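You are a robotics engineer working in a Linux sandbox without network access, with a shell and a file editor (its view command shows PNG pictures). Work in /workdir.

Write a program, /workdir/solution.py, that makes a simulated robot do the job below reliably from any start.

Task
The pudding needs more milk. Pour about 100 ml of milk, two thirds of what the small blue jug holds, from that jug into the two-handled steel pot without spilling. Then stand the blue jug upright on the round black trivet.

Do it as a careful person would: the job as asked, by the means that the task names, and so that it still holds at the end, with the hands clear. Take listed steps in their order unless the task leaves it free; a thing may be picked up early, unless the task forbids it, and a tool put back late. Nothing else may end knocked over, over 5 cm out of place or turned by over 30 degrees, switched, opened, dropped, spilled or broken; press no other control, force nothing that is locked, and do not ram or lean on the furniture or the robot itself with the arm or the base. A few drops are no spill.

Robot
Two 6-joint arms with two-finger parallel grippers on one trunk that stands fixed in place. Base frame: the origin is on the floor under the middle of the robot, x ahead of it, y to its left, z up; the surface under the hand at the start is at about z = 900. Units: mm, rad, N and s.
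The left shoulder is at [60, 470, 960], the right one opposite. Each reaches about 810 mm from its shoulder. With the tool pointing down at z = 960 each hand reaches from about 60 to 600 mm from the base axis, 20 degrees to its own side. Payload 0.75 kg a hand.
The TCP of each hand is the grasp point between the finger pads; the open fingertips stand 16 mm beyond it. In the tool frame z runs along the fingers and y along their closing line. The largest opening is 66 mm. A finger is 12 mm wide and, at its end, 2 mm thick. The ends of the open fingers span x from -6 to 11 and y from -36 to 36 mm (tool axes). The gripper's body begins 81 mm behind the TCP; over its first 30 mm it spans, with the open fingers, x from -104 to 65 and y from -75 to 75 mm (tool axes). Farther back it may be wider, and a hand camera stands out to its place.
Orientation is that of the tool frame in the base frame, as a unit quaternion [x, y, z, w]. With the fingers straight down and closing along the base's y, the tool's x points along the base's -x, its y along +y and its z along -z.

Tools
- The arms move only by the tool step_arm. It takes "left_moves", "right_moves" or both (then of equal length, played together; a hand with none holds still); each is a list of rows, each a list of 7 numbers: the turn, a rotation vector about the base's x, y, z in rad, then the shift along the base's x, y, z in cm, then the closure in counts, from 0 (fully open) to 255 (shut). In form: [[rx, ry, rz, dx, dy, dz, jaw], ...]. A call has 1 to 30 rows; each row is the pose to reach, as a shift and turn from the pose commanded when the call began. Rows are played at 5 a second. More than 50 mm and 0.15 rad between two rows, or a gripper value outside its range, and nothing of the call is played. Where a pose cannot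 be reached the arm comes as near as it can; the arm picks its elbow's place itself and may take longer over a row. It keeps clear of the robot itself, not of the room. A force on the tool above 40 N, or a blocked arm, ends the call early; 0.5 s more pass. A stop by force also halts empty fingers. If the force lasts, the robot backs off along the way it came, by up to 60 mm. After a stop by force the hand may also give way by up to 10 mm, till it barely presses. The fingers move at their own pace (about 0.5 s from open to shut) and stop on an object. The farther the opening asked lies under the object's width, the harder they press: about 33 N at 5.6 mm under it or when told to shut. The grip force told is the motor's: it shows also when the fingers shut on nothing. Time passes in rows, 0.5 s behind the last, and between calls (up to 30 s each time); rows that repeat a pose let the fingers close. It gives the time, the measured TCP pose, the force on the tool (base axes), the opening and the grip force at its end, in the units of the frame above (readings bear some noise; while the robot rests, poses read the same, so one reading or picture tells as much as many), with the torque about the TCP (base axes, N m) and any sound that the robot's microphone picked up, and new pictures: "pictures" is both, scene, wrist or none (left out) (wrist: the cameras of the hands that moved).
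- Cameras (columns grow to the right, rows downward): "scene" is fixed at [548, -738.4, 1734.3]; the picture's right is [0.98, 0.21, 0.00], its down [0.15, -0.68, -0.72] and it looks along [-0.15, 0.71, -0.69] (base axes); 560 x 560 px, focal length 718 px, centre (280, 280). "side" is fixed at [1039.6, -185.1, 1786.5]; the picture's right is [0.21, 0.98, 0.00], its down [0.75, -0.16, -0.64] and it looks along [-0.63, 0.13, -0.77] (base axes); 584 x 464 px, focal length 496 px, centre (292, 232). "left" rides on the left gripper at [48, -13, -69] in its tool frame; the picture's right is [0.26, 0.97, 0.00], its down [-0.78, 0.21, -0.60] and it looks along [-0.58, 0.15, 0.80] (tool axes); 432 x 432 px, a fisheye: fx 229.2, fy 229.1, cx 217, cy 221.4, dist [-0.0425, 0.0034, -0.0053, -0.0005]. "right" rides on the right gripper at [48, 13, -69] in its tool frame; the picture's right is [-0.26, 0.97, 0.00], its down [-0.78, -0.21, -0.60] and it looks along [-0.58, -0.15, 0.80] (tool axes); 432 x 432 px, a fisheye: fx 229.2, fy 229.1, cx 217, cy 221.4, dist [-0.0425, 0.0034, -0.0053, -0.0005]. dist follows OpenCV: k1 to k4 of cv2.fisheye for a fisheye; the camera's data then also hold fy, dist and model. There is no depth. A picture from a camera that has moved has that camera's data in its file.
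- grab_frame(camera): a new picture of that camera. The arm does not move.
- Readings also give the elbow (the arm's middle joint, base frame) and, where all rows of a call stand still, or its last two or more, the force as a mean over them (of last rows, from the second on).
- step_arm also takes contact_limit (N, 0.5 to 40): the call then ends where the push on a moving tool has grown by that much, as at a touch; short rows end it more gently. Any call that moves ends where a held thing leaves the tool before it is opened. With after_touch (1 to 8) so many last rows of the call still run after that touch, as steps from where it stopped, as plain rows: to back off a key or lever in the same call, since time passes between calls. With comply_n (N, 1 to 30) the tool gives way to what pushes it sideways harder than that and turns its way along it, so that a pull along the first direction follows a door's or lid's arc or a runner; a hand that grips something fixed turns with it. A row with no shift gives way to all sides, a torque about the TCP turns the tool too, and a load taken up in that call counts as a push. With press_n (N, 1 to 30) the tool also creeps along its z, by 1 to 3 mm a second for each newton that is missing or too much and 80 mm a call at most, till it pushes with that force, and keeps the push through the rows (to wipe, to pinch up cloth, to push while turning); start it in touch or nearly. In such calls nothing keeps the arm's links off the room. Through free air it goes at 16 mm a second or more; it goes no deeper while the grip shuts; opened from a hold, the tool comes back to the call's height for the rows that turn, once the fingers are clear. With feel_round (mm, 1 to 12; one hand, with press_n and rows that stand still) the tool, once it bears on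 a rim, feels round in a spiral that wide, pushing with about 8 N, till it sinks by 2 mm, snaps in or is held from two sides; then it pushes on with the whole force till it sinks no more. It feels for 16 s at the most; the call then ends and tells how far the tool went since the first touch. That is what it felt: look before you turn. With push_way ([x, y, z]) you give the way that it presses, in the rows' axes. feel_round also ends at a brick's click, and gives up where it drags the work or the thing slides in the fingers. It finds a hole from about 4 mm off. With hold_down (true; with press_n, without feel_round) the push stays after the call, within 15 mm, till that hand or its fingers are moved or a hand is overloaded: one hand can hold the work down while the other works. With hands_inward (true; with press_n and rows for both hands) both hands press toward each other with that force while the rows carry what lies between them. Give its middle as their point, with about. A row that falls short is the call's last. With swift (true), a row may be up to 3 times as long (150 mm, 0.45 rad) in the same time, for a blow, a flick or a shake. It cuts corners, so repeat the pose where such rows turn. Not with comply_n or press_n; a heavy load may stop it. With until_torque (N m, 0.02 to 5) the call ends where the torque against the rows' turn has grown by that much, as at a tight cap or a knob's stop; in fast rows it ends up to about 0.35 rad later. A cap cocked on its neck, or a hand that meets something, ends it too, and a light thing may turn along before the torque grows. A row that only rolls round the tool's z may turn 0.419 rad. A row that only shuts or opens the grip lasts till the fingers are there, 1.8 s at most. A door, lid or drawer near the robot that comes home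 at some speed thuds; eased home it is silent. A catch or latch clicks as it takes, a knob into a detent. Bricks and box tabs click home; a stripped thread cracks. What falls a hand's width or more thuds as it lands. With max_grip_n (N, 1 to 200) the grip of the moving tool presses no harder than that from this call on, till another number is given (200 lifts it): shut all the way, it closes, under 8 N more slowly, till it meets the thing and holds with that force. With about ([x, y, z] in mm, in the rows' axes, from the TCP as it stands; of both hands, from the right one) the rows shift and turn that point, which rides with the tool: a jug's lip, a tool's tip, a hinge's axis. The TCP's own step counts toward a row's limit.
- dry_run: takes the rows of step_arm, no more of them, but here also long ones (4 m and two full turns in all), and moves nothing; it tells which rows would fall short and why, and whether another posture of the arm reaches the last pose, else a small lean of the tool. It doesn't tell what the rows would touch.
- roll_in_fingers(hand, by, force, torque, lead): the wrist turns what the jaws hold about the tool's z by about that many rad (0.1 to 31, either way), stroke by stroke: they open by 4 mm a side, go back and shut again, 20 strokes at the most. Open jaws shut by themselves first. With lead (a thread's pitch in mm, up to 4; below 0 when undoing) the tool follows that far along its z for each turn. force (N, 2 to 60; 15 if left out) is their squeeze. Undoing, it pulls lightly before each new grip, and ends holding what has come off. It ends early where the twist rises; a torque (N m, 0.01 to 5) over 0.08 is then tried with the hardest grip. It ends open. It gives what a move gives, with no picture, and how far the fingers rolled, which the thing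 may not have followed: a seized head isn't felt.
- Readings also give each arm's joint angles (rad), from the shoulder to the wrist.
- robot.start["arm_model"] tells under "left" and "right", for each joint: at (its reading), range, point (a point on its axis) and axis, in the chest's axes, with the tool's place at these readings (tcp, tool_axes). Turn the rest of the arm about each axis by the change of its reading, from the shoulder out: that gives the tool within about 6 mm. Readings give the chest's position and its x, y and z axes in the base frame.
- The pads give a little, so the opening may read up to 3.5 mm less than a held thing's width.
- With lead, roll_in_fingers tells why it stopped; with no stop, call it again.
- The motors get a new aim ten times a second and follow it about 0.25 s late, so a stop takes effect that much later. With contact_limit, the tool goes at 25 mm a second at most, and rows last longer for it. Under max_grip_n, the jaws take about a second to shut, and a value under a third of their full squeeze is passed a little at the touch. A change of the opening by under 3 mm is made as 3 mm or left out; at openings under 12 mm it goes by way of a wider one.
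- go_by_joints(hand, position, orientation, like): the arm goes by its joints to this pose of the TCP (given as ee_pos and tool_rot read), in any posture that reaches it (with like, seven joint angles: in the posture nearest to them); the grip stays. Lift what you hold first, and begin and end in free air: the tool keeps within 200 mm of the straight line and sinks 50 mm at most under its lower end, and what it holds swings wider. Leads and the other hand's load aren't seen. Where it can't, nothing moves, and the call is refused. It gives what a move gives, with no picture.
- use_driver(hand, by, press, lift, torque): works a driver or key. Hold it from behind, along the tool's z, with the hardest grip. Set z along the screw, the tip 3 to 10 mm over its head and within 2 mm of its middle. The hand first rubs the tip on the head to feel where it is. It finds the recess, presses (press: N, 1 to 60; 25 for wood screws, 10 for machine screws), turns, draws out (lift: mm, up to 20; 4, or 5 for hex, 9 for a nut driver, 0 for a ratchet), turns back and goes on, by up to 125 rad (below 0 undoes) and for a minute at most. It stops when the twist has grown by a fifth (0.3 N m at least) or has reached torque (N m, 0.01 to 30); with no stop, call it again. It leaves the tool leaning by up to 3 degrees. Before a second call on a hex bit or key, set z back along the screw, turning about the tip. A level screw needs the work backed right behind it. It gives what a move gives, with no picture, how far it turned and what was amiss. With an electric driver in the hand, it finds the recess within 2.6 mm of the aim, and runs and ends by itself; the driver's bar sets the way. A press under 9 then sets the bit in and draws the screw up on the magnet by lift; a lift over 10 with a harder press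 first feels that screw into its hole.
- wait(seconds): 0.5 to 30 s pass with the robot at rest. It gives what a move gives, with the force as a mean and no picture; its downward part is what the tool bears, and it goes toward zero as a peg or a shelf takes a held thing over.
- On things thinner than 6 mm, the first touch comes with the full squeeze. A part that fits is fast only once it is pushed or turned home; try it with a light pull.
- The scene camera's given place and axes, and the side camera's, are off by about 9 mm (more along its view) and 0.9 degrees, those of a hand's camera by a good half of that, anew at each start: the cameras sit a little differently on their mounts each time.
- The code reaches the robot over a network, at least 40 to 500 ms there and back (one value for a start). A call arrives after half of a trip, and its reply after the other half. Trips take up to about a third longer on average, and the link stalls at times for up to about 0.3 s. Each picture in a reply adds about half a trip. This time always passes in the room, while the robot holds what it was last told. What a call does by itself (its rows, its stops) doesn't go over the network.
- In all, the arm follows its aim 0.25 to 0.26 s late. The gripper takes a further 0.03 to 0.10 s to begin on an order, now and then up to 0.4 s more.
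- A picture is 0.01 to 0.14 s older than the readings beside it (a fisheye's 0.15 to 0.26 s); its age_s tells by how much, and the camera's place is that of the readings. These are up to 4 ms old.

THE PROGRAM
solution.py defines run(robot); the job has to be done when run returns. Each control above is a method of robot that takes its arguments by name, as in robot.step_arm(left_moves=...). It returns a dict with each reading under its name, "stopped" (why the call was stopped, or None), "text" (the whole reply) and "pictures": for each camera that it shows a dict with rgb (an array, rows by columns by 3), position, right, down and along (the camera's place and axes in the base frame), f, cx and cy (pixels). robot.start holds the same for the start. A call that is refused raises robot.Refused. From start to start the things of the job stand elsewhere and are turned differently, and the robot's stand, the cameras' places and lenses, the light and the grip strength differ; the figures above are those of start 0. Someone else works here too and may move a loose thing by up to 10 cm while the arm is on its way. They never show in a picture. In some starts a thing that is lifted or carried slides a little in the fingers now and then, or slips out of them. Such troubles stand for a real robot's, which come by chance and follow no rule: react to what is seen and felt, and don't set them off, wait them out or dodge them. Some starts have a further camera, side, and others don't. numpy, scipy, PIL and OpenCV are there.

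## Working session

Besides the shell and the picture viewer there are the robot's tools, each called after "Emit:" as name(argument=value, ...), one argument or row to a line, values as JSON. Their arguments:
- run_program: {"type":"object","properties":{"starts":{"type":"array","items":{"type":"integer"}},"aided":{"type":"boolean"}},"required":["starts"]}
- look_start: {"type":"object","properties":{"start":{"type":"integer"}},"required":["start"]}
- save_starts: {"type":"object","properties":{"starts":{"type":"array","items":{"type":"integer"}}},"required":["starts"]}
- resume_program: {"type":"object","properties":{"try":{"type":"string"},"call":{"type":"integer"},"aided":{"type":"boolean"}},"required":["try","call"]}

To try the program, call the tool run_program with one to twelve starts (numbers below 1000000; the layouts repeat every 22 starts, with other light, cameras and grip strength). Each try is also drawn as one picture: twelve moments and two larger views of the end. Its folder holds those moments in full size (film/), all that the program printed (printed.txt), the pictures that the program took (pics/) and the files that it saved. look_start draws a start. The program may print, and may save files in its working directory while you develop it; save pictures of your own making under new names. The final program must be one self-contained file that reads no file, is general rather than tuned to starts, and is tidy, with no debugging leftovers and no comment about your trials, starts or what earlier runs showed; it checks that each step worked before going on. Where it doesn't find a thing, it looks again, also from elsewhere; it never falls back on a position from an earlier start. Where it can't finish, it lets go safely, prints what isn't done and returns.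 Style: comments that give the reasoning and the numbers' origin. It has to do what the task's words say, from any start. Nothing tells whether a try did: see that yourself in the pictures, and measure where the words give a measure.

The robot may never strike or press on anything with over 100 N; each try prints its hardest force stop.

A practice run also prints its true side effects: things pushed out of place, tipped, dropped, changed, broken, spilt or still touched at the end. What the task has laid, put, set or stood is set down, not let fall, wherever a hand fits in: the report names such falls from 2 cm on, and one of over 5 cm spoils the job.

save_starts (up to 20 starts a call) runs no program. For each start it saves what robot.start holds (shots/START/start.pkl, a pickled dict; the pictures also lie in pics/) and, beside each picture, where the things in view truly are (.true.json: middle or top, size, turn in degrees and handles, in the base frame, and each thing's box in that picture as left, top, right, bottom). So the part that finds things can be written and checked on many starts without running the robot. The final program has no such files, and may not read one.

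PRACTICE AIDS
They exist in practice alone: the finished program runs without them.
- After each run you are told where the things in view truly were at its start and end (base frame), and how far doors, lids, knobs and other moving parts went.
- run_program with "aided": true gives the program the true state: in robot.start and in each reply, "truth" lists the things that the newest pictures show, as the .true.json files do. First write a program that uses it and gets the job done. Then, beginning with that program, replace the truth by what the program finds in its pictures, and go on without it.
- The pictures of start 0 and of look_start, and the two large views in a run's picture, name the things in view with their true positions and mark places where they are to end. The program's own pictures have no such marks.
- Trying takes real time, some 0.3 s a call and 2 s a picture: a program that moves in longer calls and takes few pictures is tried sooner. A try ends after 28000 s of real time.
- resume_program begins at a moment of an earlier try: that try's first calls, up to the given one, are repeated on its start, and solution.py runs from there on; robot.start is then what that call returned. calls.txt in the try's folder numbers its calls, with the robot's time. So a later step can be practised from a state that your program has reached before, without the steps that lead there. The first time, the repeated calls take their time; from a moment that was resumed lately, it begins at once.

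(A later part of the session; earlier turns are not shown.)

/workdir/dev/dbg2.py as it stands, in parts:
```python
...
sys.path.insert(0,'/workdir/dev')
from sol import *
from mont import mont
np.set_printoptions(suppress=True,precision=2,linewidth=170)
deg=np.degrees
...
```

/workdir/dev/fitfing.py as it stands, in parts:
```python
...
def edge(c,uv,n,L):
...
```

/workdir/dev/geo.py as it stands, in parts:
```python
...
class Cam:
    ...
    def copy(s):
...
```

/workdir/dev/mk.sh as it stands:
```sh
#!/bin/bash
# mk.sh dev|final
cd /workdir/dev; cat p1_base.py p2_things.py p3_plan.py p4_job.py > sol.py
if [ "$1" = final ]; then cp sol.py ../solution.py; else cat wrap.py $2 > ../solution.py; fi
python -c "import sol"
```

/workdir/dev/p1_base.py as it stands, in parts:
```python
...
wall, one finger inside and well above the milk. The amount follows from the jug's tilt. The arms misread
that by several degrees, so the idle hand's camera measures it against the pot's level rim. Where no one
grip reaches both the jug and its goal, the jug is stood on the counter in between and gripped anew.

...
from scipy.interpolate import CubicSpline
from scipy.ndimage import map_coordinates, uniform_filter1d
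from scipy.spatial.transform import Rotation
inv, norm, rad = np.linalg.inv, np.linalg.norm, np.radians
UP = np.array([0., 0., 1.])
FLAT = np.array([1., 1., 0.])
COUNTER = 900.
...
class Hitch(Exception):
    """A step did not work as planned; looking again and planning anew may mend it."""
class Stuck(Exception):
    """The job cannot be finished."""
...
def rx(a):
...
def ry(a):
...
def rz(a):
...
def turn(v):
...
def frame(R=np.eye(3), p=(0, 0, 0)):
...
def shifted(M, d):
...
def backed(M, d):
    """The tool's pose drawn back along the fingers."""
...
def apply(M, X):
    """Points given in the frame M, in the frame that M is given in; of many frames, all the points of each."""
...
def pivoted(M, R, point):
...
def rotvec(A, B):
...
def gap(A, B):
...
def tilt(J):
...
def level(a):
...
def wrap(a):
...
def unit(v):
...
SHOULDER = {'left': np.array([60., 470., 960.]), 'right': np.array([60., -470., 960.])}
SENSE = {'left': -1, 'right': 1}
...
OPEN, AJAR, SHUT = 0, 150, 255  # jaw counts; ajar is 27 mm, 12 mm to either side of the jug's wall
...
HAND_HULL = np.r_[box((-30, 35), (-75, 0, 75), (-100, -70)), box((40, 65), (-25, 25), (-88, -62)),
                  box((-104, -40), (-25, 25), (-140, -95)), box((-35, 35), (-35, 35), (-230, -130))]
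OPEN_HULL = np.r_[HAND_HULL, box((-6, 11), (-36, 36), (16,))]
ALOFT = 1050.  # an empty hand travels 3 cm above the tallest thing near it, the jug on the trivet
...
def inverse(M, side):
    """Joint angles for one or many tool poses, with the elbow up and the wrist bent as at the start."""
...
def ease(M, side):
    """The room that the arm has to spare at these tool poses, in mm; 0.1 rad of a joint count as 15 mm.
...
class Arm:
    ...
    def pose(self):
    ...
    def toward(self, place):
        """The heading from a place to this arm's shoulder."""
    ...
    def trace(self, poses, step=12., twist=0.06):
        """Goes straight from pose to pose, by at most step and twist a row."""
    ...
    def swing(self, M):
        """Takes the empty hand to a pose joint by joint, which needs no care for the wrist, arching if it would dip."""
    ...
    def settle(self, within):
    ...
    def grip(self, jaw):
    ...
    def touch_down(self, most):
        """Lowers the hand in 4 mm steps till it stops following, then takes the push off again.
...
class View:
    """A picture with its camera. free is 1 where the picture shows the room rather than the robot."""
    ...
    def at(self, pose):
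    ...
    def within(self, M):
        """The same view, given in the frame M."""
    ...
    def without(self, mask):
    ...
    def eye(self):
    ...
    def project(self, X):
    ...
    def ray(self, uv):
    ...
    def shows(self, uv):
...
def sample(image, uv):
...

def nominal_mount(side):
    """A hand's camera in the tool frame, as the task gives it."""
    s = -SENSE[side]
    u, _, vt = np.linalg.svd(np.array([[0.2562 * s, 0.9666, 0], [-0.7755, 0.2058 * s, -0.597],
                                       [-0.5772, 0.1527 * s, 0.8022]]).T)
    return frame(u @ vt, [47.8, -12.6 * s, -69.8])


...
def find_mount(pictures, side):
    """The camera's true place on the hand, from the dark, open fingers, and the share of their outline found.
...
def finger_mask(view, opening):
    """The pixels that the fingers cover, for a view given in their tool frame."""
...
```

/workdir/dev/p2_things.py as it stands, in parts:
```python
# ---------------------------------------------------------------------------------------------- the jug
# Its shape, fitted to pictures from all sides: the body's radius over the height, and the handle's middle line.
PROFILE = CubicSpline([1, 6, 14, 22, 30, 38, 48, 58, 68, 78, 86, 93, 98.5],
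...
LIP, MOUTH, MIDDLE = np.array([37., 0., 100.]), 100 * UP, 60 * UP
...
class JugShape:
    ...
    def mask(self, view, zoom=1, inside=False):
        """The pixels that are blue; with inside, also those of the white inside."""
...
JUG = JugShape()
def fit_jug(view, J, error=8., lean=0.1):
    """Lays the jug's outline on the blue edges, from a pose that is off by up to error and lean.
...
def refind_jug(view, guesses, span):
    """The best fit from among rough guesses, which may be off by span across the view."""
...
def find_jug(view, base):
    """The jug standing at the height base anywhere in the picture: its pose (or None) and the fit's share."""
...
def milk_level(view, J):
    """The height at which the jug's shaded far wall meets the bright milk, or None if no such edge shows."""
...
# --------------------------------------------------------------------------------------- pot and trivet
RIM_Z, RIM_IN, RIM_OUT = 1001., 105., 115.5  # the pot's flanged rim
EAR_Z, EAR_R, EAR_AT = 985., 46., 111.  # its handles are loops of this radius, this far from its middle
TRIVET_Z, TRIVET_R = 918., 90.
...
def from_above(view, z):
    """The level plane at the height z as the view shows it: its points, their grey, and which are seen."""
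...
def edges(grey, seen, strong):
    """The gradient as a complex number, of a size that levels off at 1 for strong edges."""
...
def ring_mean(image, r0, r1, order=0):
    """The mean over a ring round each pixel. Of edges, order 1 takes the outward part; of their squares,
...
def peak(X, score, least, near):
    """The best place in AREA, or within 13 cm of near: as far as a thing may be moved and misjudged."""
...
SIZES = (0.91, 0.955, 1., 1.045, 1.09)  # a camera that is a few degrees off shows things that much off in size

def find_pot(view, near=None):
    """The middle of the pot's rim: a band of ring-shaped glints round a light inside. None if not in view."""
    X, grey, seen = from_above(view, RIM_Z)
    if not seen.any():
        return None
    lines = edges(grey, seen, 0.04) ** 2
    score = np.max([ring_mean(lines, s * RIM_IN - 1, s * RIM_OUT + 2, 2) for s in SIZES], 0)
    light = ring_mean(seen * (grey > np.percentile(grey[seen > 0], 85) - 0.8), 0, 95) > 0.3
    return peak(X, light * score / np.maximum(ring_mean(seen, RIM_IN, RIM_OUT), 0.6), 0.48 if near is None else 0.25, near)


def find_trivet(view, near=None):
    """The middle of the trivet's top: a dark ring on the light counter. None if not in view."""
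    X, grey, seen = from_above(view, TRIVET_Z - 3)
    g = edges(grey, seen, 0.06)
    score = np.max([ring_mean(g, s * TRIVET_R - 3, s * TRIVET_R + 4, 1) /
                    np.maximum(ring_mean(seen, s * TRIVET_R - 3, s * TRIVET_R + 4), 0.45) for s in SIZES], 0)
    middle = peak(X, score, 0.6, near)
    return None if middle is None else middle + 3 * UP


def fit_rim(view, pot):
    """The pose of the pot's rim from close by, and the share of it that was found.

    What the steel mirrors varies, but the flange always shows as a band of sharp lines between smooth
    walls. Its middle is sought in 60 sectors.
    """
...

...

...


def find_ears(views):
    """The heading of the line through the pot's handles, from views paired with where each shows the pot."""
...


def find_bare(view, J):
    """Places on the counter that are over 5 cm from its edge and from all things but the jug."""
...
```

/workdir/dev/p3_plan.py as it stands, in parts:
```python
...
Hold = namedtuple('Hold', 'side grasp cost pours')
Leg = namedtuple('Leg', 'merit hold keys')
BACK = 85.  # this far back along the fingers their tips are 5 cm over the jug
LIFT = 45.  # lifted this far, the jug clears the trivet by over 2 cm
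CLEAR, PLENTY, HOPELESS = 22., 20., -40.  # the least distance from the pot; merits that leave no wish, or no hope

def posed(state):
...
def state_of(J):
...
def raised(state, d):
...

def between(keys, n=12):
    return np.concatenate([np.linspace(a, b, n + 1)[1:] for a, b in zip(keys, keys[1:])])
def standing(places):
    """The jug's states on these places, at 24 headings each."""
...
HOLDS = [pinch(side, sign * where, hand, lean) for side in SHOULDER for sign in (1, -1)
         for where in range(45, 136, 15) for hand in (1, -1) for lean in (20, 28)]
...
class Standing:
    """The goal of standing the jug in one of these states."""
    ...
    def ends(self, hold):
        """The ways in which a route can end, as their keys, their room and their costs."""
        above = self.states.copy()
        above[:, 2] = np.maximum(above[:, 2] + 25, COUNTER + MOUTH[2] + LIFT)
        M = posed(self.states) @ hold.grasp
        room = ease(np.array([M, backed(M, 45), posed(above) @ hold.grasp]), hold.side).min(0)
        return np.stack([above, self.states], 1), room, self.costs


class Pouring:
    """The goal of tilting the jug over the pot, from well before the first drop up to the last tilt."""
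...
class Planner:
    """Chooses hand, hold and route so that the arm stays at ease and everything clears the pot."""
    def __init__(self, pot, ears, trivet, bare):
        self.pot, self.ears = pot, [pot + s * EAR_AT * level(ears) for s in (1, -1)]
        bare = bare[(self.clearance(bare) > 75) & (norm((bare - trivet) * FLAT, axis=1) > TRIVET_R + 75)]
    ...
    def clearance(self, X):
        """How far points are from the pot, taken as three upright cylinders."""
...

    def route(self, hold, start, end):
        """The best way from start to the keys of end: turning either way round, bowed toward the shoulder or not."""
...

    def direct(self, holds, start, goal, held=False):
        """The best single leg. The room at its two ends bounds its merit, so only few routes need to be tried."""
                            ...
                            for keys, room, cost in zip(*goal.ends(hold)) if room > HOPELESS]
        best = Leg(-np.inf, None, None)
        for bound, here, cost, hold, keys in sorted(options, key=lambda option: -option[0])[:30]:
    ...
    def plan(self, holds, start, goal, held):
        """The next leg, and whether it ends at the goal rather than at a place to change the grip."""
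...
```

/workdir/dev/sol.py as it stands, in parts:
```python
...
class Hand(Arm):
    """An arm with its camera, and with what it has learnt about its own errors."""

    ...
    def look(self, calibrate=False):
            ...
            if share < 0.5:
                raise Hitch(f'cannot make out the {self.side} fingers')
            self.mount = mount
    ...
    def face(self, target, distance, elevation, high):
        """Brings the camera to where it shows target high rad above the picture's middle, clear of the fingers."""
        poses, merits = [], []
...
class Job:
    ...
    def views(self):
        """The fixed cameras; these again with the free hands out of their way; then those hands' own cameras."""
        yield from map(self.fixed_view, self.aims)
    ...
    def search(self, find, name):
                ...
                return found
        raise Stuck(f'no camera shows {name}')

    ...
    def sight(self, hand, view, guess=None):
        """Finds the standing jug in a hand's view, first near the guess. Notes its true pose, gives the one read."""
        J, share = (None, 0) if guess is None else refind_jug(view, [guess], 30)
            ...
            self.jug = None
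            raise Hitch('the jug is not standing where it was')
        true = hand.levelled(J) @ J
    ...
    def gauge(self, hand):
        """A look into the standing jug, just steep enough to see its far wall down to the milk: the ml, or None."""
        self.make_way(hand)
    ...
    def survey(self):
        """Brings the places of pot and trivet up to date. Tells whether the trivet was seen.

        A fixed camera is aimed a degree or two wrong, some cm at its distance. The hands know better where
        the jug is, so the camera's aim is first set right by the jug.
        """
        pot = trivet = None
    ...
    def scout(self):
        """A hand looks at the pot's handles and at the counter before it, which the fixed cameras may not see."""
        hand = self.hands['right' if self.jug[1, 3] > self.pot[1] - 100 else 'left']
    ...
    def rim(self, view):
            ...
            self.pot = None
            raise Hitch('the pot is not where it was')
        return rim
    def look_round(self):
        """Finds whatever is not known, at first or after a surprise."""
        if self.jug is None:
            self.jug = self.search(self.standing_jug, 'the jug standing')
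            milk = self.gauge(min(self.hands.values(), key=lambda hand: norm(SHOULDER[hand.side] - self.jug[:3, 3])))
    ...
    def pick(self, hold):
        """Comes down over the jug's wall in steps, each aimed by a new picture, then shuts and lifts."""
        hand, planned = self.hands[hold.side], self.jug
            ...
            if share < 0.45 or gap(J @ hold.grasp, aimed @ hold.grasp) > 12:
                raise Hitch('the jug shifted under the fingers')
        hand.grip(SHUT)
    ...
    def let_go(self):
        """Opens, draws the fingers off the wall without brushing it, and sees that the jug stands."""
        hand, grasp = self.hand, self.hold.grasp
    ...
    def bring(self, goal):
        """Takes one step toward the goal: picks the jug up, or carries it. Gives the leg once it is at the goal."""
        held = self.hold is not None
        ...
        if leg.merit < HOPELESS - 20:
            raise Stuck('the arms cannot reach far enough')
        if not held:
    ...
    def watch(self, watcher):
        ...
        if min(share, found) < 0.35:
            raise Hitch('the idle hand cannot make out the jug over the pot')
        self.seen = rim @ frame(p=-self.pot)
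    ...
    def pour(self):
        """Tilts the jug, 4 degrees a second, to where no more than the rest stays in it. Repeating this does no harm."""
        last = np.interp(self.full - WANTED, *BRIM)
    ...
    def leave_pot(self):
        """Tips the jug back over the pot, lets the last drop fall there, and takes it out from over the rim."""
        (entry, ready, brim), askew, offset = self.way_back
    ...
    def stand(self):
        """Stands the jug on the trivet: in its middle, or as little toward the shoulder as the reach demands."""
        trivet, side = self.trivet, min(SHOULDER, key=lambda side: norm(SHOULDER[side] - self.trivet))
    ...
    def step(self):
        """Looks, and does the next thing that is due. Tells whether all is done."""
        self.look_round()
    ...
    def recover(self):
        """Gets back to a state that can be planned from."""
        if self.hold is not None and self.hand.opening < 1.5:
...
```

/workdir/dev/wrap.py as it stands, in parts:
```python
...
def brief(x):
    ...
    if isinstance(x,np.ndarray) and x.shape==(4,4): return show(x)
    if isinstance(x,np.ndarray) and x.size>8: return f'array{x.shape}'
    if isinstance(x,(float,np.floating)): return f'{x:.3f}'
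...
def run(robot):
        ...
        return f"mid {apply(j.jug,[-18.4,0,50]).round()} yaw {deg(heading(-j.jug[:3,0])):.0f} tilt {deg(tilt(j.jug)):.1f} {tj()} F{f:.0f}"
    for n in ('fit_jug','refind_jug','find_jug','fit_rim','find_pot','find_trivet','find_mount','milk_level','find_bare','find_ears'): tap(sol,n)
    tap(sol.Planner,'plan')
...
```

```bash
cd /workdir/dev; python - <<'EOF'
s=open('p1_base.py').read()
s=s.replace("so the idle hand's camera measures it against the pot's level rim. Where no one\ngrip reaches both the jug and its goal, the jug is stood on the counter in between and gripped anew.",
"so the idle hand's camera measures it against the kitchen's straight edges.\nWhere no one grip reaches both the jug and its goal, the jug is stood on the counter in between and\ngripped anew.")
s=s.replace('''def nominal_mount(side):''','''def straight_edges(view):
    """For each straight edge in the picture, the normal of its plane through the camera, and its length in pixels."""
    root = cv2.resize(np.sqrt(view.rgb.astype(np.float32).mean(2)), None, fx=2, fy=2, interpolation=cv2.INTER_CUBIC)
    ends = cv2.createLineSegmentDetector(cv2.LSD_REFINE_STD, 0.6, 0.8, 1.).detect(np.uint8(root.clip(0) * 255 / root.max()))[0]
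    ends = np.zeros((0, 2, 2)) if ends is None else ends.reshape(-1, 2, 2) / 2 - 0.25
    inner, length = view.without(cv2.dilate(1 - view.free, np.ones((7, 7)))), norm(ends[:, 0] - ends[:, 1], axis=1)
    keep = (length > 8) & inner.shows(ends).all(1) & inner.shows(ends.mean(1))
    rays = view.ray(ends[keep])
    return np.c_[unit(np.cross(rays[:, 0], rays[:, 1])), length[keep]]


def plumb(lines):
    """The turn that sets a view right: counter, tiles, hob and cartons are upright and square with the robot.

    The plane of an edge that runs along an axis holds that axis. Other edges lose weight as the tolerance
    shrinks from the arms' 5 degrees to what the edge's length allows.
    """
    R, length = np.eye(3), lines[:, 3:]
    for wide in (0.08, 0.06, 0.04, 0.03, 0.02, 0.01, 0.005, 0, 0, 0):
        miss, spread = lines[:, :3] @ R.T, np.sqrt(wide ** 2 + 0.006 ** 2 + length ** -3)
        weight = (length if wide > 0.015 else 1) / (spread + miss ** 2 / 4 / spread) ** 2
        weight = (weight * (abs(miss) < abs(miss).min(1, keepdims=True) + 0.01)).reshape(-1, 1)
        D = np.cross(miss[:, None], np.eye(3)).reshape(-1, 3)
        R = turn(-np.linalg.solve(D.T @ (weight * D) + 100 * np.eye(3), D.T @ (weight * miss.reshape(-1, 1)))) @ R
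    return R


def nominal_mount(side):''')
open('p1_base.py','w').write(s)

s=open('p2_things.py').read()
old=s[s.index("def find_pot(view, near=None):"):s.index("def find_trivet(")]
s=s.replace(old,'''def find_pot(view, near=None):
    """The middle of the pot's rim, or None.

    What the steel mirrors varies, but three circles over one another stay: the flange's band of fine lines,
    the light pudding's edge against the wall, and the shadow round the foot.
    """
    X, grey, seen = from_above(view, RIM_Z)
    fine = edges(grey - cv2.GaussianBlur(grey, (0, 0), 3), seen, 0.03) ** 2
    rim = np.max([ring_mean(fine, s * RIM_IN - 1, s * RIM_OUT + 2, 2) for s in SIZES], 0)
    pudding = -ring_mean(edges(*from_above(view, PUDDING_Z)[1:], 0.015), 88, 102, 1)
    foot = ring_mean(edges(*from_above(view, COUNTER + 3)[1:], 0.015), 104, 122, 1)
    score = rim / np.maximum(ring_mean(seen, RIM_IN, RIM_OUT), 0.6) + (pudding + foot) / 2
    return peak(X, score, 0.6 if near is None else 0.4, near)


''')
s=s.replace("RIM_Z, RIM_IN, RIM_OUT = 1001., 105., 115.5  # the pot's flanged rim","RIM_Z, RIM_IN, RIM_OUT, PUDDING_Z = 1001., 105., 115.5, 938.  # the pot's flanged rim, and what is in it")
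old=s[s.index("def fit_rim(view, pot):"):s.index("def find_ears(")]
open('rim_old.py','w').write("from sol import *\nfrom scipy.ndimage import uniform_filter1d\n"+old)
s=s.replace(old,'')
old=s[s.index("def find_ears("):s.index("def find_bare(")]
s=s.replace(old,'''def find_ears(view, pot):
    """The heading of the line through the pot's handles: where two loops of glints stand out from its wall."""
    headings = rad(np.arange(0, 180, 3))
    arc = level(np.linspace(-1.2, 1.2, 15))[:, None] * np.arange(EAR_R - 14, EAR_R + 4, 1.5)[:, None] + [EAR_AT, 0, 0]
    uv = view.project(np.einsum('hij,arj->hari', rz(np.r_[headings, headings + np.pi]), arc) + pot * FLAT + EAR_Z * UP)
    slope = abs(np.diff(sample(view.grey, uv), axis=2)).mean(2) * view.shows(uv).all(2)
    return headings[(slope / (slope + 0.03)).mean(1).reshape(2, -1).sum(0).argmax()]


''')
open('p2_things.py','w').write(s)
s=open('p1_base.py').read().replace("from scipy.ndimage import map_coordinates, uniform_filter1d","from scipy.ndimage import map_coordinates"); open('p1_base.py','w').write(s)

s=open('p3_plan.py').read()
s=s.replace("Leg = namedtuple('Leg', 'merit hold keys')","Leg = namedtuple('Leg', 'merit hold path keys')")
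s=s.replace("LIFT = 45.  # lifted this far, the jug clears the trivet by over 2 cm\n","LIFT = 18.  # how high the jug is carried: clear of the arm's 1 cm of sag, but with little way to fall if it slips\n")
s=s.replace('''        above = self.states.copy()
        above[:, 2] = np.maximum(above[:, 2] + 25, COUNTER + MOUTH[2] + LIFT)
        M = posed(self.states) @ hold.grasp
        room = ease(np.array([M, backed(M, 45), posed(above) @ hold.grasp]), hold.side).min(0)
        return np.stack([above, self.states], 1), room, self.costs
''','''        M = posed(self.states) @ hold.grasp
        room = ease(np.array([M, backed(M, 45), shifted(M, LIFT * UP)]), hold.side).min(0)
        return np.stack([raised(self.states, LIFT), self.states], 1), room, self.costs
''')
s=s.replace("self.pot, self.ears = pot, [pot + s * EAR_AT * level(ears) for s in (1, -1)]","self.pot, self.ears, self.trivet = pot, [pot + s * EAR_AT * level(ears) for s in (1, -1)], trivet")
old=s[s.index("    def route(self, hold, start, end):"):s.index("    def direct(")]
s=s.replace(old,'''    def floor(self, states):
        """The least height of the carried jug's mouth; it has risen over the trivet 2 cm before the foot gets there."""
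        near = np.clip((TRIVET_R + 80 - norm((states[..., :3] - self.trivet) * FLAT, axis=-1)) / 30, 0, 1)
        return COUNTER + near * (TRIVET_Z - COUNTER) + LIFT + MOUTH[2]

    def route(self, hold, start, end):
        """The best way from start to the keys of end: turning either way round, bowed toward the shoulder or not."""
        short, legs = wrap(end[0, 3] - start[3]), []
        for spun, bow, high in itertools.product((short, short - np.sign(short) * 2 * np.pi), (0, 60, 120), (0, 0.5, 1)):
            keys = end + (start[3] + spun - end[0, 3]) * np.eye(5)[3]
            middle = (start + keys[0]) / 2
            middle[:3] += bow * unit((SHOULDER[hold.side] - middle[:3]) * FLAT)
            middle[0] = max(middle[0], min(start[0], end[0, 0]))  # not out over the counter's edge
            middle[2] = min(start[2], end[0, 2]) + high * abs(start[2] - end[0, 2])
            path = np.r_[[start], between([start, middle, keys[0]], 16)]
            path[:, 2] = np.maximum(path[:, 2], self.floor(path))
            J = posed(np.r_[path, between(keys, 4)])
            M = J @ hold.grasp
            if abs(np.diff(inverse(M, hold.side), axis=0)).max() < 0.6:  # else a roll joint would pass its end
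                free = self.clearance(np.concatenate([apply(J, JUG.hull), apply(M, HAND_HULL)], 1)).min()
                room = min(ease(M, hold.side).min(), PLENTY, PLENTY + 5 * (free - CLEAR))
                legs.append(Leg(room - 0.02 * bow - high - 0.5 * abs(spun), hold, path, keys))
        return max(legs, key=lambda leg: leg.merit, default=Leg(-np.inf, hold, None, None))

''')
s=s.replace("best = Leg(-np.inf, None, None)","best = Leg(-np.inf, None, None, None)")
s=s.replace("def between(keys, n=12):","def between(keys, n):")
open('p3_plan.py','w').write(s)
EOF
cat > p4_job.py <<'EOF'
# ---------------------------------------------------------------------------------------------- the job
WANTED, STATED, SLACK = 100., 150., 15.  # ml: to be poured, in the jug as the task says, and "about"
# From the jug's shape: the ml under each level, and the tilt at which it runs over with so many ml in it.
LEVELS = [10, 20, 30, 40, 50, 60, 70], [2, 28, 60, 96, 130, 160, 185]
BRIM = [20, 50, 100, 150, 190], rad([79, 72, 63, 54, 44])
PARK = {side: frame(np.diag([-1., 1, -1]), [300, S[1], 1160]) for side, S in SHOULDER.items()}  # beside the work
SHALLOW = 91.  # pads higher than this on the wall sit on the flared rim, where the jug creeps


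class Hand(Arm):
    """An arm with its camera, and with what it has learnt about its own errors."""

    def __init__(self, robot, side):
        super().__init__(robot, side)
        self.mount, self.open_pictures = nominal_mount(side), [robot.start['pictures'][side]]
        self.askew, self.offset = np.eye(3), np.zeros(3)

    def look(self, calibrate=False):
        picture = self.robot.grab_frame(camera=self.side)['pictures'][self.side]
        if self.opening > 64:
            self.open_pictures.append(picture)
        if calibrate:
            mount, share = find_mount(self.open_pictures[-6:], self.side)
            if share < 0.5:
                raise Hitch(f'cannot make out the {self.side} fingers')
            self.mount = mount
        view = View(picture, self.mount)
        # The lens is dark from 60 degrees off its axis, and the finger rail fills the picture's foot.
        y, x = (np.indices(view.free.shape) - view.c[::-1, None, None]) / view.f[0]
        view = view.without(finger_mask(view, self.opening) | (np.hypot(x, y) > 1) | (y > 0.63))
        return view.at(self.pose @ self.mount)

    def righted(self, M, R):
        """A pose that this hand's camera gives, turned about the TCP: its place is read well, its bearing is not."""
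        return pivoted(M, R, self.pose[:3, 3])

    def look_level(self):
        view = self.look()
        return view.at(self.righted(view.pose, plumb(straight_edges(view))))

    def face(self, target, distance, elevation, high):
        """Brings the camera to where it shows target high rad above the picture's middle, clear of the fingers."""
        poses, merits = [], []
        for aside, up in itertools.product(rad([0, 15, -15, 30, -30, 50, -50]), (UP, -UP)):
            along = -np.cos(elevation) * level(self.toward(target) + aside) - np.sin(elevation) * UP
            right = unit(np.cross(along, up))
            camera = frame(np.array([right, np.cross(along, right), along]).T @ rx(-high), target - distance * along)
            poses.append(camera @ inv(self.mount))
            headroom = apply(poses[-1], OPEN_HULL)[:, 2].min() - ALOFT
            merits.append(min(ease(poses[-1], self.side), PLENTY + headroom, PLENTY) - 15 * abs(aside))
        self.jaw = OPEN
        self.swing(poses[np.argmax(merits)])

    def park(self):
        if gap(self.pose, PARK[self.side]) > 40:
            self.swing(PARK[self.side])

    def learn(self, read, R):
        """Notes that a jug which is read so is truly turned as R. The joints' play and sag turn with the arm's plane."""
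        Z = rz(self.toward(read[:3, 3]))
        self.askew = Z.T @ read[:3, :3] @ R.T @ Z

    def as_read(self, J):
        Z = rz(self.toward(J[:3, 3]))
        return shifted(pivoted(J, Z @ self.askew @ Z.T, apply(J, MOUTH)), self.offset)

    def as_true(self, J):
        Z = rz(self.toward(J[:3, 3]))
        return shifted(pivoted(J, Z @ self.askew.T @ Z.T, apply(J, MOUTH)), -self.offset)


class Job:
    def __init__(self, robot):
        self.robot, self.hands = robot, {side: Hand(robot, side) for side in SHOULDER}
        self.aims = {camera: None for camera in ('scene', 'side') if camera in robot.start['pictures']}
        self.jug = self.pot = self.ears = self.trivet = self.bare = None
        self.hand = self.hold = None  # the hand that is at the jug, and its hold once it has shut
        self.way_back = None  # while the jug is over the pot: how it leaves
        self.full = self.left = None  # ml in the jug at first, and now
        self.gauged = True  # whether the milk's level has been seen since the last pour

    # ---- seeing

    def fixed_view(self, camera):
        return View(self.robot.grab_frame(camera=camera)['pictures'][camera], self.aims[camera])

    def views(self):
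        """The fixed cameras; these again with the free hands out of their way; then those hands' own cameras."""
        yield from map(self.fixed_view, self.aims)
        free = [hand for hand in self.hands.values() if hand is not self.hand]
        for hand in free:
            hand.park()
        yield from map(self.fixed_view, self.aims)
        for hand in free:
            for x, y in (450, 250), (500, 100), (400, 0):
                hand.face(np.array([x, -SENSE[hand.side] * y, COUNTER]), 400, rad(55), rad(22))
                yield hand.look_level()
            hand.park()

    def search(self, find, name):
        for view in self.views():
            found = find(view)
            if found is not None:
                return found
        raise Stuck(f'no camera shows {name}')

    def off_trivet(self, J):
        return np.inf if self.trivet is None else norm((J[:3, 3] - self.trivet) * FLAT)

    def upright(self, hand, J):
        """The true pose of a standing jug that a hand reads as J."""
        J = hand.righted(J, turn(np.cross(J[:3, 2], UP)))
        return shifted(J, ((TRIVET_Z if self.off_trivet(J) < TRIVET_R else COUNTER) - J[2, 3]) * UP)

    @staticmethod
    def standing_jug(view):
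        J, share = find_jug(view, COUNTER)
        return J if share > 0.6 and tilt(J) < 0.25 else None

    def sight(self, hand, view, guess=None):
        """Finds the standing jug in a hand's view, first near the guess. Notes its true pose, gives the one read."""
        J, share = (None, 0) if guess is None else refind_jug(view, [guess], 30)
        if share < 0.7:
            J = self.standing_jug(view)
            J, share = (J, 0) if J is None else fit_jug(view, J)
        if share < 0.6 or tilt(J) > 0.25:
            self.jug = None
            raise Hitch('the jug is not standing where it was')
        self.jug = self.upright(hand, J)
        return J

    def gauge(self, hand):
        """A look into the standing jug, just steep enough to see its far wall down to the milk: the ml, or None."""
        self.make_way(hand)
        expected = np.interp(self.left or STATED, *LEVELS[::-1])
        hand.face(apply(self.jug, MOUTH), 190, np.arctan((MOUTH[2] - expected + 18) / 58), rad(18))
        view = hand.look()
        height = milk_level(view, self.sight(hand, view))
        return None if height is None else np.interp(height, *LEVELS)

    def survey(self):
        """Brings the places of pot and trivet up to date. Tells whether the trivet was seen.

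        A fixed camera is aimed a degree or two wrong, some cm at its distance. The hands know better where
        the jug is, so the camera's aim is first set right by the jug.
        """
        pot = trivet = None
        for camera in self.aims:
            view = self.fixed_view(camera)
            J, share = refind_jug(view, [self.jug], 70)
            if share > 0.6:
                seen, known = (unit(apply(M, MIDDLE) - view.eye) for M in (J, self.jug))
                self.aims[camera] = pivoted(view.pose, turn(np.cross(seen, known)), view.eye)
            if self.aims[camera] is not None:
                view = view.at(self.aims[camera])
                view = view.without(JUG.mask(view.within(self.jug), inside=True))
                pot = find_pot(view) if pot is None else pot
                trivet = find_trivet(view) if trivet is None else trivet
            if pot is not None and trivet is not None:
                break
        self.pot, self.trivet = self.pot if pot is None else pot, self.trivet if trivet is None else trivet
        return trivet is not None

    def scout(self):
        """A hand looks at the pot's handles and at the counter before it, which the fixed cameras may not see."""
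        hand = self.hands['right']
        self.make_way(hand)
        hand.face(self.pot * FLAT + [-150, 30, COUNTER], 390, rad(52), rad(24))
        view = hand.look_level()
        self.pot = find_pot(view, self.pot)
        if self.pot is None:
            raise Hitch('the pot is not where it was')
        self.ears, self.bare = find_ears(view, self.pot), find_bare(view, self.jug)

    def look_round(self):
        """Finds whatever is not known, at first or after a surprise."""
        if self.jug is None:
            self.jug = self.search(self.standing_jug, 'the jug standing')
            milk = self.gauge(min(self.hands.values(), key=lambda hand: norm(SHOULDER[hand.side] - self.jug[:3, 3])))
            if self.full is None:
                self.full = self.left = milk if milk is not None and abs(milk - STATED) < 50 else STATED
        self.survey()
        if self.pot is None:
            self.pot = self.search(find_pot, 'the pot')
        if self.trivet is None:
            self.trivet = self.search(find_trivet, 'the trivet')
        if self.bare is None:
            self.scout()

    # ---- handling

    def other(self, hand):
        return next(other for other in self.hands.values() if other is not hand)

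    def make_way(self, hand):
        self.other(hand).park()

    def held(self):
        """The pose of the held jug as its arm reads it."""
        return self.hand.pose @ inv(self.hold.grasp)

    def pick(self, hold):
        """Comes down over the jug's wall in steps, each aimed by a new picture, then shuts and lifts."""
        hand, planned = self.hands[hold.side], self.jug
        self.make_way(hand)
        hand.jaw = OPEN
        hand.swing(backed(planned @ hold.grasp, BACK))
        J = self.sight(hand, hand.look(calibrate=True), planned)
        if gap(self.jug, planned) > 30 or norm(rotvec(self.jug, planned)) > 0.3:
            return  # it has been moved, so another hold may be better
        self.hand, hand.jaw = hand, AJAR
        for back in (45, 20, 0):  # the tips are 12 mm over the rim, 12 mm under it, and home
            hand.trace([backed(J @ hold.grasp, back)], step=6)
            hand.settle(1.)
            aimed, (J, share) = J, fit_jug(hand.look(), J)
            if share < 0.45 or gap(J @ hold.grasp, aimed @ hold.grasp) > 12:
                raise Hitch('the jug shifted under the fingers')
        true = self.upright(hand, J)
        hand.learn(J, true[:3, :3])
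        hand.offset = apply(J, MOUTH) - apply(true, MOUTH)
        hand.grip(SHUT)
        if not 2 < hand.opening < 12:
            raise Hitch('the fingers did not shut on the wall')
        self.hold = hold._replace(grasp=inv(J) @ hand.pose, cost=0)
        self.check_hold()
        self.carry([raised(state_of(true), LIFT)], step=5)
        hand.settle(3.)
        self.check_hold()

    def check_hold(self):
        """Sees how the jug lies in the fingers by now. Tells whether it is still held well."""
        hand, J = self.hand, self.held()
        view = hand.look()
        fit, share = fit_jug(view, J)
        if share < 0.7:
            guesses = [shifted(J @ pivoted(np.eye(4), ry(a), MOUTH), -d * UP) for a in (0, -0.25, 0.25) for d in (0, 15)]
            fit, share = max((fit, share), refind_jug(view, guesses, 20), key=lambda f: f[1])
        grasp = inv(fit) @ hand.pose
        if share > 0.45 and abs(norm(grasp[:2, 3]) - 28) < 8 and grasp[2, 3] < 114:  # the wall is between the tips
            self.hold = self.hold._replace(grasp=grasp)
        elif hand.opening < 2:
            self.hold = None
            raise Hitch('the jug has slipped out of the fingers')
        self.jug = hand.as_true(self.held())
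        return self.hold.grasp[2, 3] < SHALLOW

    def carry(self, states, **pace):
        self.hand.trace([self.hand.as_read(J) @ self.hold.grasp for J in posed(np.array(states))], **pace)
        self.jug = self.hand.as_true(self.held())

    def set_down(self, state):
        self.carry([raised(state, 14)], step=6)
        self.hand.settle(2.)
        self.hand.touch_down(50)
        self.let_go()

    def let_go(self):
        """Opens, draws the fingers off the wall without brushing it, and sees that the jug stands."""
        hand, grasp, J = self.hand, self.hold.grasp, self.held()
        hand.grip(AJAR)
        self.hold = None
        J, share = fit_jug(hand.look(), J)
        if share > 0.5:
            hand.trace([backed(frame(hand.pose[:3, :3], (J @ grasp)[:3, 3]), 12)], step=5)
        self.withdraw()
        self.sight(hand, hand.look(), J)

    def withdraw(self):
        """Draws the empty hand back along its tapered fingers, which sweeps nothing, till the tips are 3 cm over a jug."""
        hand = self.hand
        base = TRIVET_Z if self.off_trivet(hand.pose) < TRIVET_R else COUNTER
        hand.trace([backed(hand.pose, max(base + MOUTH[2] + 50 - hand.pose[2, 3], 1))], step=8)
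        self.hand = None

    def bring(self, goal):
        """Takes one step toward the goal: picks the jug up, or carries it. Gives the leg once it is at the goal."""
        held = self.hold is not None
        leg, final = Planner(self.pot, self.ears, self.trivet, self.bare).plan(
            [self.hold] if held else HOLDS, state_of(self.jug), goal, held)
        if leg.merit < HOPELESS - 20:
            raise Stuck('the arms cannot reach far enough')
        if not held:
            self.pick(leg.hold)
            return None
        way = norm(np.diff(leg.path[:, :3], axis=0), axis=1).sum()
        for part in np.array_split(leg.path, int(way / 90) + 1):
            self.carry(part, step=7, twist=0.05)
            if not self.check_hold() and self.put_down_here():
                return None
        if not final:
            self.set_down(leg.keys[-1])
        return leg if final else None

    def put_down_here(self):
        """Stands the jug where it is, if it is low over the counter or the trivet and not over the trivet's edge."""
        off, state = self.off_trivet(self.jug), state_of(self.jug)
        base = TRIVET_Z if off < TRIVET_R else COUNTER
        if abs(off - TRIVET_R) < 42 or self.jug[2, 3] > base + 50:
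            return False
        self.set_down(np.r_[state[:2], base + MOUTH[2], state[3], 0])
        return True

    # ---- pouring

    def watch(self, watcher, lines):
        """The jug's true tilt, as the idle hand sees it from the side. The holding arm learns from it.

        The idle hand is at rest, so the edges from all its pictures, kept in lines, add up.
        """
        hand, view = self.hand, watcher.look()
        J = refind_jug(view, [self.jug], 45)[0]
        hidden = finger_mask(view.within(J @ self.hold.grasp), hand.opening)
        J, share = fit_jug(view.without(hidden), J)
        if share < 0.55:
            raise Hitch('the idle hand cannot make out the jug')
        for X in (apply(J @ self.hold.grasp, OPEN_HULL), apply(J, JUG.hull)):
            cv2.fillConvexPoly(hidden, cv2.convexHull(view.project(X).astype(np.int32)), 1)
        lines.append(straight_edges(view.without(hidden)))
        R = plumb(np.concatenate(lines))
        hand.learn(self.held(), R @ J[:3, :3])
        self.jug = hand.as_true(self.held())
        pot = find_pot(view.at(watcher.righted(view.pose, R)).without(JUG.mask(view.within(J), inside=True)), self.pot)
        if pot is None and len(lines) == 1 or pot is not None and norm(pot - self.pot) > 30:
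            self.pot = pot
            raise Hitch('the pot is not where it was')
        return state_of(self.jug)[4]

    def pour(self):
        """Tilts the jug, 4 degrees a second, to where no more than the rest stays in it. Repeating this does no harm."""
        last = np.interp(self.full - WANTED, *BRIM)
        leg = self.bring(Pouring(self.pot, np.interp(self.left, *BRIM), last))
        if leg is None or self.hold.grasp[2, 3] > SHALLOW:
            return
        hand, watcher, keys, lines = self.hand, self.other(self.hand), leg.keys, []
        self.way_back = keys[:3], hand.askew
        self.carry(between(keys[:2], 4), step=9, twist=0.04)
        watcher.face(self.pot + 70 * UP + 15 * level(hand.toward(self.pot)), 290, rad(30), rad(22))
        angle, self.gauged = self.watch(watcher, lines), False
        for state in [*keys[2:-1], *(keys[-1] - rad(short) * np.eye(5)[4] for short in (2.5, 0, 0, 0))]:
            if angle < state[4] - rad(0.5):
                self.carry([state], step=6, twist=0.015)
                angle = self.watch(watcher, lines)
        self.robot.wait(seconds=5)
        self.left = np.interp(-max(angle, self.watch(watcher, lines)), -BRIM[1], BRIM[0])
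        self.leave_pot()

    def leave_pot(self):
        """Tips the jug back over the pot, lets the last drop fall there, and takes it out from over the rim."""
        (entry, ready, brim), askew = self.way_back
        angle = state_of(self.hand.as_true(self.held()))[4]
        if angle > brim[4]:
            self.carry([brim], step=6, twist=0.04)
            self.robot.wait(seconds=1.5)
        self.make_way(self.hand)
        self.hand.askew = askew
        self.carry([ready, entry] if angle > ready[4] else [entry], step=9, twist=0.05)
        self.way_back = None
        self.check_hold()

    def stand(self):
        """Stands the jug on the trivet: in its middle, or as little toward the shoulder as the reach demands."""
        trivet, side = self.trivet, min(SHOULDER, key=lambda side: norm(SHOULDER[side] - self.trivet))
        states = standing([trivet + d * unit((SHOULDER[side] - trivet) * FLAT) for d in (0, 10, 20, 30, 40)])
        # The foot stays wholly on the trivet up to 60 mm off its middle; the handle should not hang out far either.
        off = norm((apply(posed(states), [[0, 0, 0], [-18, 0, 0]]) - trivet) * FLAT, axis=-1).max(1)
        leg = self.bring(Standing(states[off < 48], 0.4 * off[off < 48]))
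        if leg is None:
            return
        if not self.survey():
            view = self.hand.look_level()
            self.trivet = find_trivet(view.without(JUG.mask(view.within(self.jug), inside=True)), trivet)
        if self.trivet is not None and norm(self.trivet - trivet) < 20:
            self.set_down(leg.keys[-1] + np.r_[self.trivet - trivet, 0, 0])

    # ---- the whole

    def step(self):
        """Looks, and does the next thing that is due. Tells whether all is done."""
        self.look_round()
        if self.hold is None and not self.gauged:
            nearest = min(self.hands.values(), key=lambda hand: gap(hand.pose, self.jug))
            self.seen_milk, self.gauged = self.gauge(nearest), True
        if self.full - self.left < WANTED - SLACK:
            self.pour()
        elif self.hold is not None or self.off_trivet(self.jug) > 56:
            self.stand()
        else:
            return True
        return False

    def recover(self):
        """Gets back to a state that can be planned from."""
        if self.hold is not None and self.way_back is not None:
            self.leave_pot()
        elif self.hold is not None:
            self.check_hold()
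        elif self.hand is not None:
            self.way_back = self.jug = None
            if self.hand.jaw == SHUT and self.hand.opening > 1:
                self.hand.grip(AJAR)
            self.withdraw()

    def finish(self):
        for hand in self.hands.values():
            hand.park()


def run(robot):
    job, troubled, hitches = Job(robot), False, 0
    try:
        for _ in range(30):
            try:
                if troubled:
                    job.recover()
                troubled = False
                if job.step():
                    break
            except Hitch as hitch:
                print('Hitch:', hitch)
                troubled, hitches = True, hitches + 1
                if hitches > 4:
                    break
    except Stuck as reason:
        print('Stuck:', reason)
    job.finish()
EOF
sed -i "s/'fit_rim',/'plumb',/; s/lambda j,w: f\"deg/lambda j,*w: f\"deg/; s/    if isinstance(x,np.ndarray) and x.size>8/    if isinstance(x,np.ndarray) and x.shape==(3,3): return str(deg(Rotation.from_matrix(x).as_rotvec()))\n&/" wrap.py; ./mk.sh dev
```

```text
(no output)
```

Emit:
run_program(
  starts=[0,5,7,2],
  aided=true,
)

```text
start 0: the program ran to its end; ended at 421 s after 256 calls; force stops 0; side effects: none; picture: runs/015_start0/film.png
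truly, at the start (base frame, mm): milk jug middle [365.0, 111.0, 950.0], turned 125.0 degrees; steel pot middle [580.0, -70.0, 951.0], turned -90.0 degrees; trivet top [584.0, 285.0, 918.0], turned 0.0 degrees; ramekin middle [647.0, -525.0, 932.0], turned -53.0 degrees; ramekin middle [647.0, -395.0, 932.0], turned -90.0 degrees; trivet middle [584.0, 285.0, 909.0], turned 0.0 degrees
truly, at the end (base frame, mm): milk jug middle [560.0, 296.0, 968.0], turned 121.0 degrees; steel pot middle [580.0, -70.0, 951.0], turned -90.0 degrees; trivet top [584.0, 285.0, 918.0], turned 0.0 degrees; trivet middle [584.0, 285.0, 909.0], turned 0.0 degrees; ramekin middle [647.0, -525.0, 932.0], turned -53.0 degrees; ramekin middle [647.0, -395.0, 932.0], turned -90.0 degrees
truly, parts that move: top baking drawer unit drawer slides from 0 (shut) to 470 (open) mm: 0 at the start, 0 to 0 on the way, 0 at the end; second baking drawer unit drawer slides from 0 (shut) to 470 (open) mm: 0 at the start, 0 to 0 on the way, 0 at the end; kitchen scale tare button slides from 0 (shut) to 2 (open) mm: -0 at the start, -0 to -0 on the way, -0 at the end; oven temperature dial turns from 0 (shut) to 260 (open) degrees: 0 at the start, 0 to 0 on the way, 0 at the end; front right knob turns from 0 (shut) to 160 (open) degrees: 0 at the start, 0 to 0 on the way, 0 at the end; back right knob turns from 0 (shut) to 160 (open) degrees: 0 at the start, 0 to 0 on the way, 0 at the end; back left knob turns from 0 (shut) to 160 (open) degrees: 0 at the start, 0 to 0 on the way, 0 at the end

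start 5: the program ran to its end; ended at 170 s after 87 calls; force stops 0; side effects: none; picture: runs/015_start5/film.png
truly, at the start (base frame, mm): milk jug middle [436.0, 242.0, 950.0], turned -88.0 degrees; steel pot middle [517.0, -31.0, 951.0], turned -81.0 degrees; trivet top [594.0, 324.0, 918.0], turned -78.0 degrees; ramekin middle [597.0, -475.0, 932.0], turned -53.0 degrees; ramekin middle [597.0, -345.0, 932.0], turned -90.0 degrees; ramekin middle [597.0, -605.0, 932.0], turned -16.0 degrees; trivet middle [594.0, 324.0, 909.0], turned -78.0 degrees; wooden tray middle [662.0, -475.0, 931.0], turned -90.0 degrees
truly, at the end (base frame, mm): milk jug middle [602.0, 323.0, 968.0], turned -32.0 degrees; steel pot middle [517.0, -31.0, 951.0], turned -81.0 degrees; trivet top [594.0, 324.0, 918.0], turned -78.0 degrees; ramekin middle [597.0, -475.0, 932.0], turned -53.0 degrees; ramekin middle [597.0, -345.0, 932.0], turned -90.0 degrees; ramekin middle [597.0, -605.0, 932.0], turned -16.0 degrees; trivet middle [594.0, 324.0, 909.0], turned -78.0 degrees; oven temperature dial middle [535.0, 531.0, 808.0], turned to 0.0 degrees (shut 0.0, open 260.0); front right knob middle [643.0, 617.0, 921.0], turned to 0.0 degrees (shut 0.0, open 160.0); wooden tray middle [662.0, -475.0, 931.0], turned -90.0 degrees
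truly, parts that move: top baking drawer unit drawer slides from 0 (shut) to 470 (open) mm: 0 at the start, 0 to 0 on the way, 0 at the end; oven temperature dial turns from 0 (shut) to 260 (open) degrees: 0 at the start, 0 to 0 on the way, 0 at the end; front right knob turns from 0 (shut) to 160 (open) degrees: 0 at the start, 0 to 0 on the way, 0 at the end; second baking drawer unit drawer slides from 0 (shut) to 470 (open) mm: 0 at the start, 0 to 0 on the way, 0 at the end; kitchen scale tare button slides from 0 (shut) to 2 (open) mm: -0 at the start, -0 to -0 on the way, -0 at the end; back right knob turns from 0 (shut) to 160 (open) degrees: 0 at the start, 0 to 0 on the way, 0 at the end; back left knob turns from 0 (shut) to 160 (open) degrees: 0 at the start, 0 to 0 on the way, 0 at the end; front left knob turns from 0 (shut) to 160 (open) degrees: 0 at the start, 0 to 0 on the way, 0 at the end

start 7: the program ran to its end; ended at 426 s after 261 calls; force stops 4, the hardest at 40 N; side effects: cream jug is still touched; picture: runs/015_start7/film.png
truly, at the start (base frame, mm): milk jug middle [445.0, 123.0, 950.0], turned -103.0 degrees; steel pot middle [580.0, -120.0, 951.0], turned -90.0 degrees; trivet top [665.0, 193.0, 918.0], turned -87.0 degrees; ramekin middle [647.0, -445.0, 932.0], turned -90.0 degrees; ramekin middle [647.0, -575.0, 932.0], turned -53.0 degrees
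truly, at the end (base frame, mm): milk jug middle [302.0, 509.0, 1140.0], turned 30.0 degrees; steel pot middle [580.0, -120.0, 951.0], turned -90.0 degrees; trivet top [665.0, 193.0, 918.0], turned -87.0 degrees; ramekin middle [647.0, -445.0, 932.0], turned -90.0 degrees; ramekin middle [647.0, -575.0, 932.0], turned -53.0 degrees
truly, parts that move: top baking drawer unit drawer slides from 0 (shut) to 470 (open) mm: 0 at the start, 0 to 0 on the way, 0 at the end; oven temperature dial turns from 0 (shut) to 260 (open) degrees: 0 at the start, 0 to 0 on the way, 0 at the end; front right knob turns from 0 (shut) to 160 (open) degrees: 0 at the start, 0 to 0 on the way, 0 at the end; back right knob turns from 0 (shut) to 160 (open) degrees: 0 at the start, 0 to 0 on the way, 0 at the end; second baking drawer unit drawer slides from 0 (shut) to 470 (open) mm: 0 at the start, 0 to 0 on the way, 0 at the end; kitchen scale tare button slides from 0 (shut) to 2 (open) mm: -0 at the start, -0 to -0 on the way, -0 at the end; back left knob turns from 0 (shut) to 160 (open) degrees: 0 at the start, 0 to 0 on the way, 0 at the end; front left knob turns from 0 (shut) to 160 (open) degrees: 0 at the start, 0 to 0 on the way, 0 at the end
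Hitch: the pot is not where it was
Hitch: stopped in row 3 (left hand): the force on the tool passed its limit at 40 N (the readings are from after the stop); the commanded pose is now the measured one
Hitch: stopped in row 2 (left hand): the force on the tool passed its limit at 40 N (the readings are from after the stop); the commanded pose is now the measured one
Hitch: stopped in row 2 (left hand): the force on the tool passed its limit at 40 N (the readings are from after the stop); the commanded pose is now the measured one
Hitch: stopped in row 2 (left hand): the force on the tool passed its limit at 40 N (the readings are from after the stop); the commanded pose is now the measured one

start 2: the program ran to its end; ended at 204 s after 141 calls; force stops 0; side effects: none; picture: runs/015_start2/film.png
truly, at the start (base frame, mm): milk jug middle [345.0, -11.0, 950.0], turned 92.0 degrees; steel pot middle [530.0, -120.0, 951.0], turned -90.0 degrees; trivet top [561.0, 206.0, 918.0], turned 91.0 degrees; ramekin middle [597.0, -445.0, 932.0], turned -90.0 degrees; ramekin middle [597.0, -575.0, 932.0], turned -53.0 degrees; front right knob middle [643.0, 517.0, 921.0], turned to 0.0 degrees (shut 0.0, open 160.0); oven temperature dial middle [535.0, 431.0, 808.0], turned to 0.0 degrees (shut 0.0, open 260.0); back right knob middle [643.0, 570.0, 921.0], turned to 0.0 degrees (shut 0.0, open 160.0); back left knob middle [643.0, 623.0, 921.0], turned to 0.0 degrees (shut 0.0, open 160.0); ramekin middle [597.0, -705.0, 932.0], turned -16.0 degrees; trivet middle [561.0, 206.0, 909.0], turned 91.0 degrees
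truly, at the end (base frame, mm): milk jug middle [543.0, 233.0, 968.0], turned 120.0 degrees; steel pot middle [530.0, -120.0, 951.0], turned -90.0 degrees; trivet top [561.0, 206.0, 918.0], turned 91.0 degrees; ramekin middle [597.0, -445.0, 932.0], turned -90.0 degrees; ramekin middle [597.0, -575.0, 932.0], turned -53.0 degrees; front right knob middle [643.0, 517.0, 921.0], turned to 0.0 degrees (shut 0.0, open 160.0); oven temperature dial middle [535.0, 431.0, 808.0], turned to 0.0 degrees (shut 0.0, open 260.0)
truly, parts that move: front right knob turns from 0 (shut) to 160 (open) degrees: 0 at the start, 0 to 0 on the way, 0 at the end; oven temperature dial turns from 0 (shut) to 260 (open) degrees: 0 at the start, 0 to 0 on the way, 0 at the end; back right knob turns from 0 (shut) to 160 (open) degrees: 0 at the start, 0 to 0 on the way, 0 at the end; back left knob turns from 0 (shut) to 160 (open) degrees: 0 at the start, 0 to 0 on the way, 0 at the end; top baking drawer unit drawer slides from 0 (shut) to 470 (open) mm: 0 at the start, 0 to 0 on the way, 0 at the end; kitchen scale tare button slides from 0 (shut) to 2 (open) mm: -0 at the start, -0 to -0 on the way, -0 at the end; second baking drawer unit drawer slides from 0 (shut) to 470 (open) mm: 0 at the start, 0 to 0 on the way, 0 at the end; front left knob turns from 0 (shut) to 160 (open) degrees: 0 at the start, 0 to 0 on the way, 0 at the end
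```

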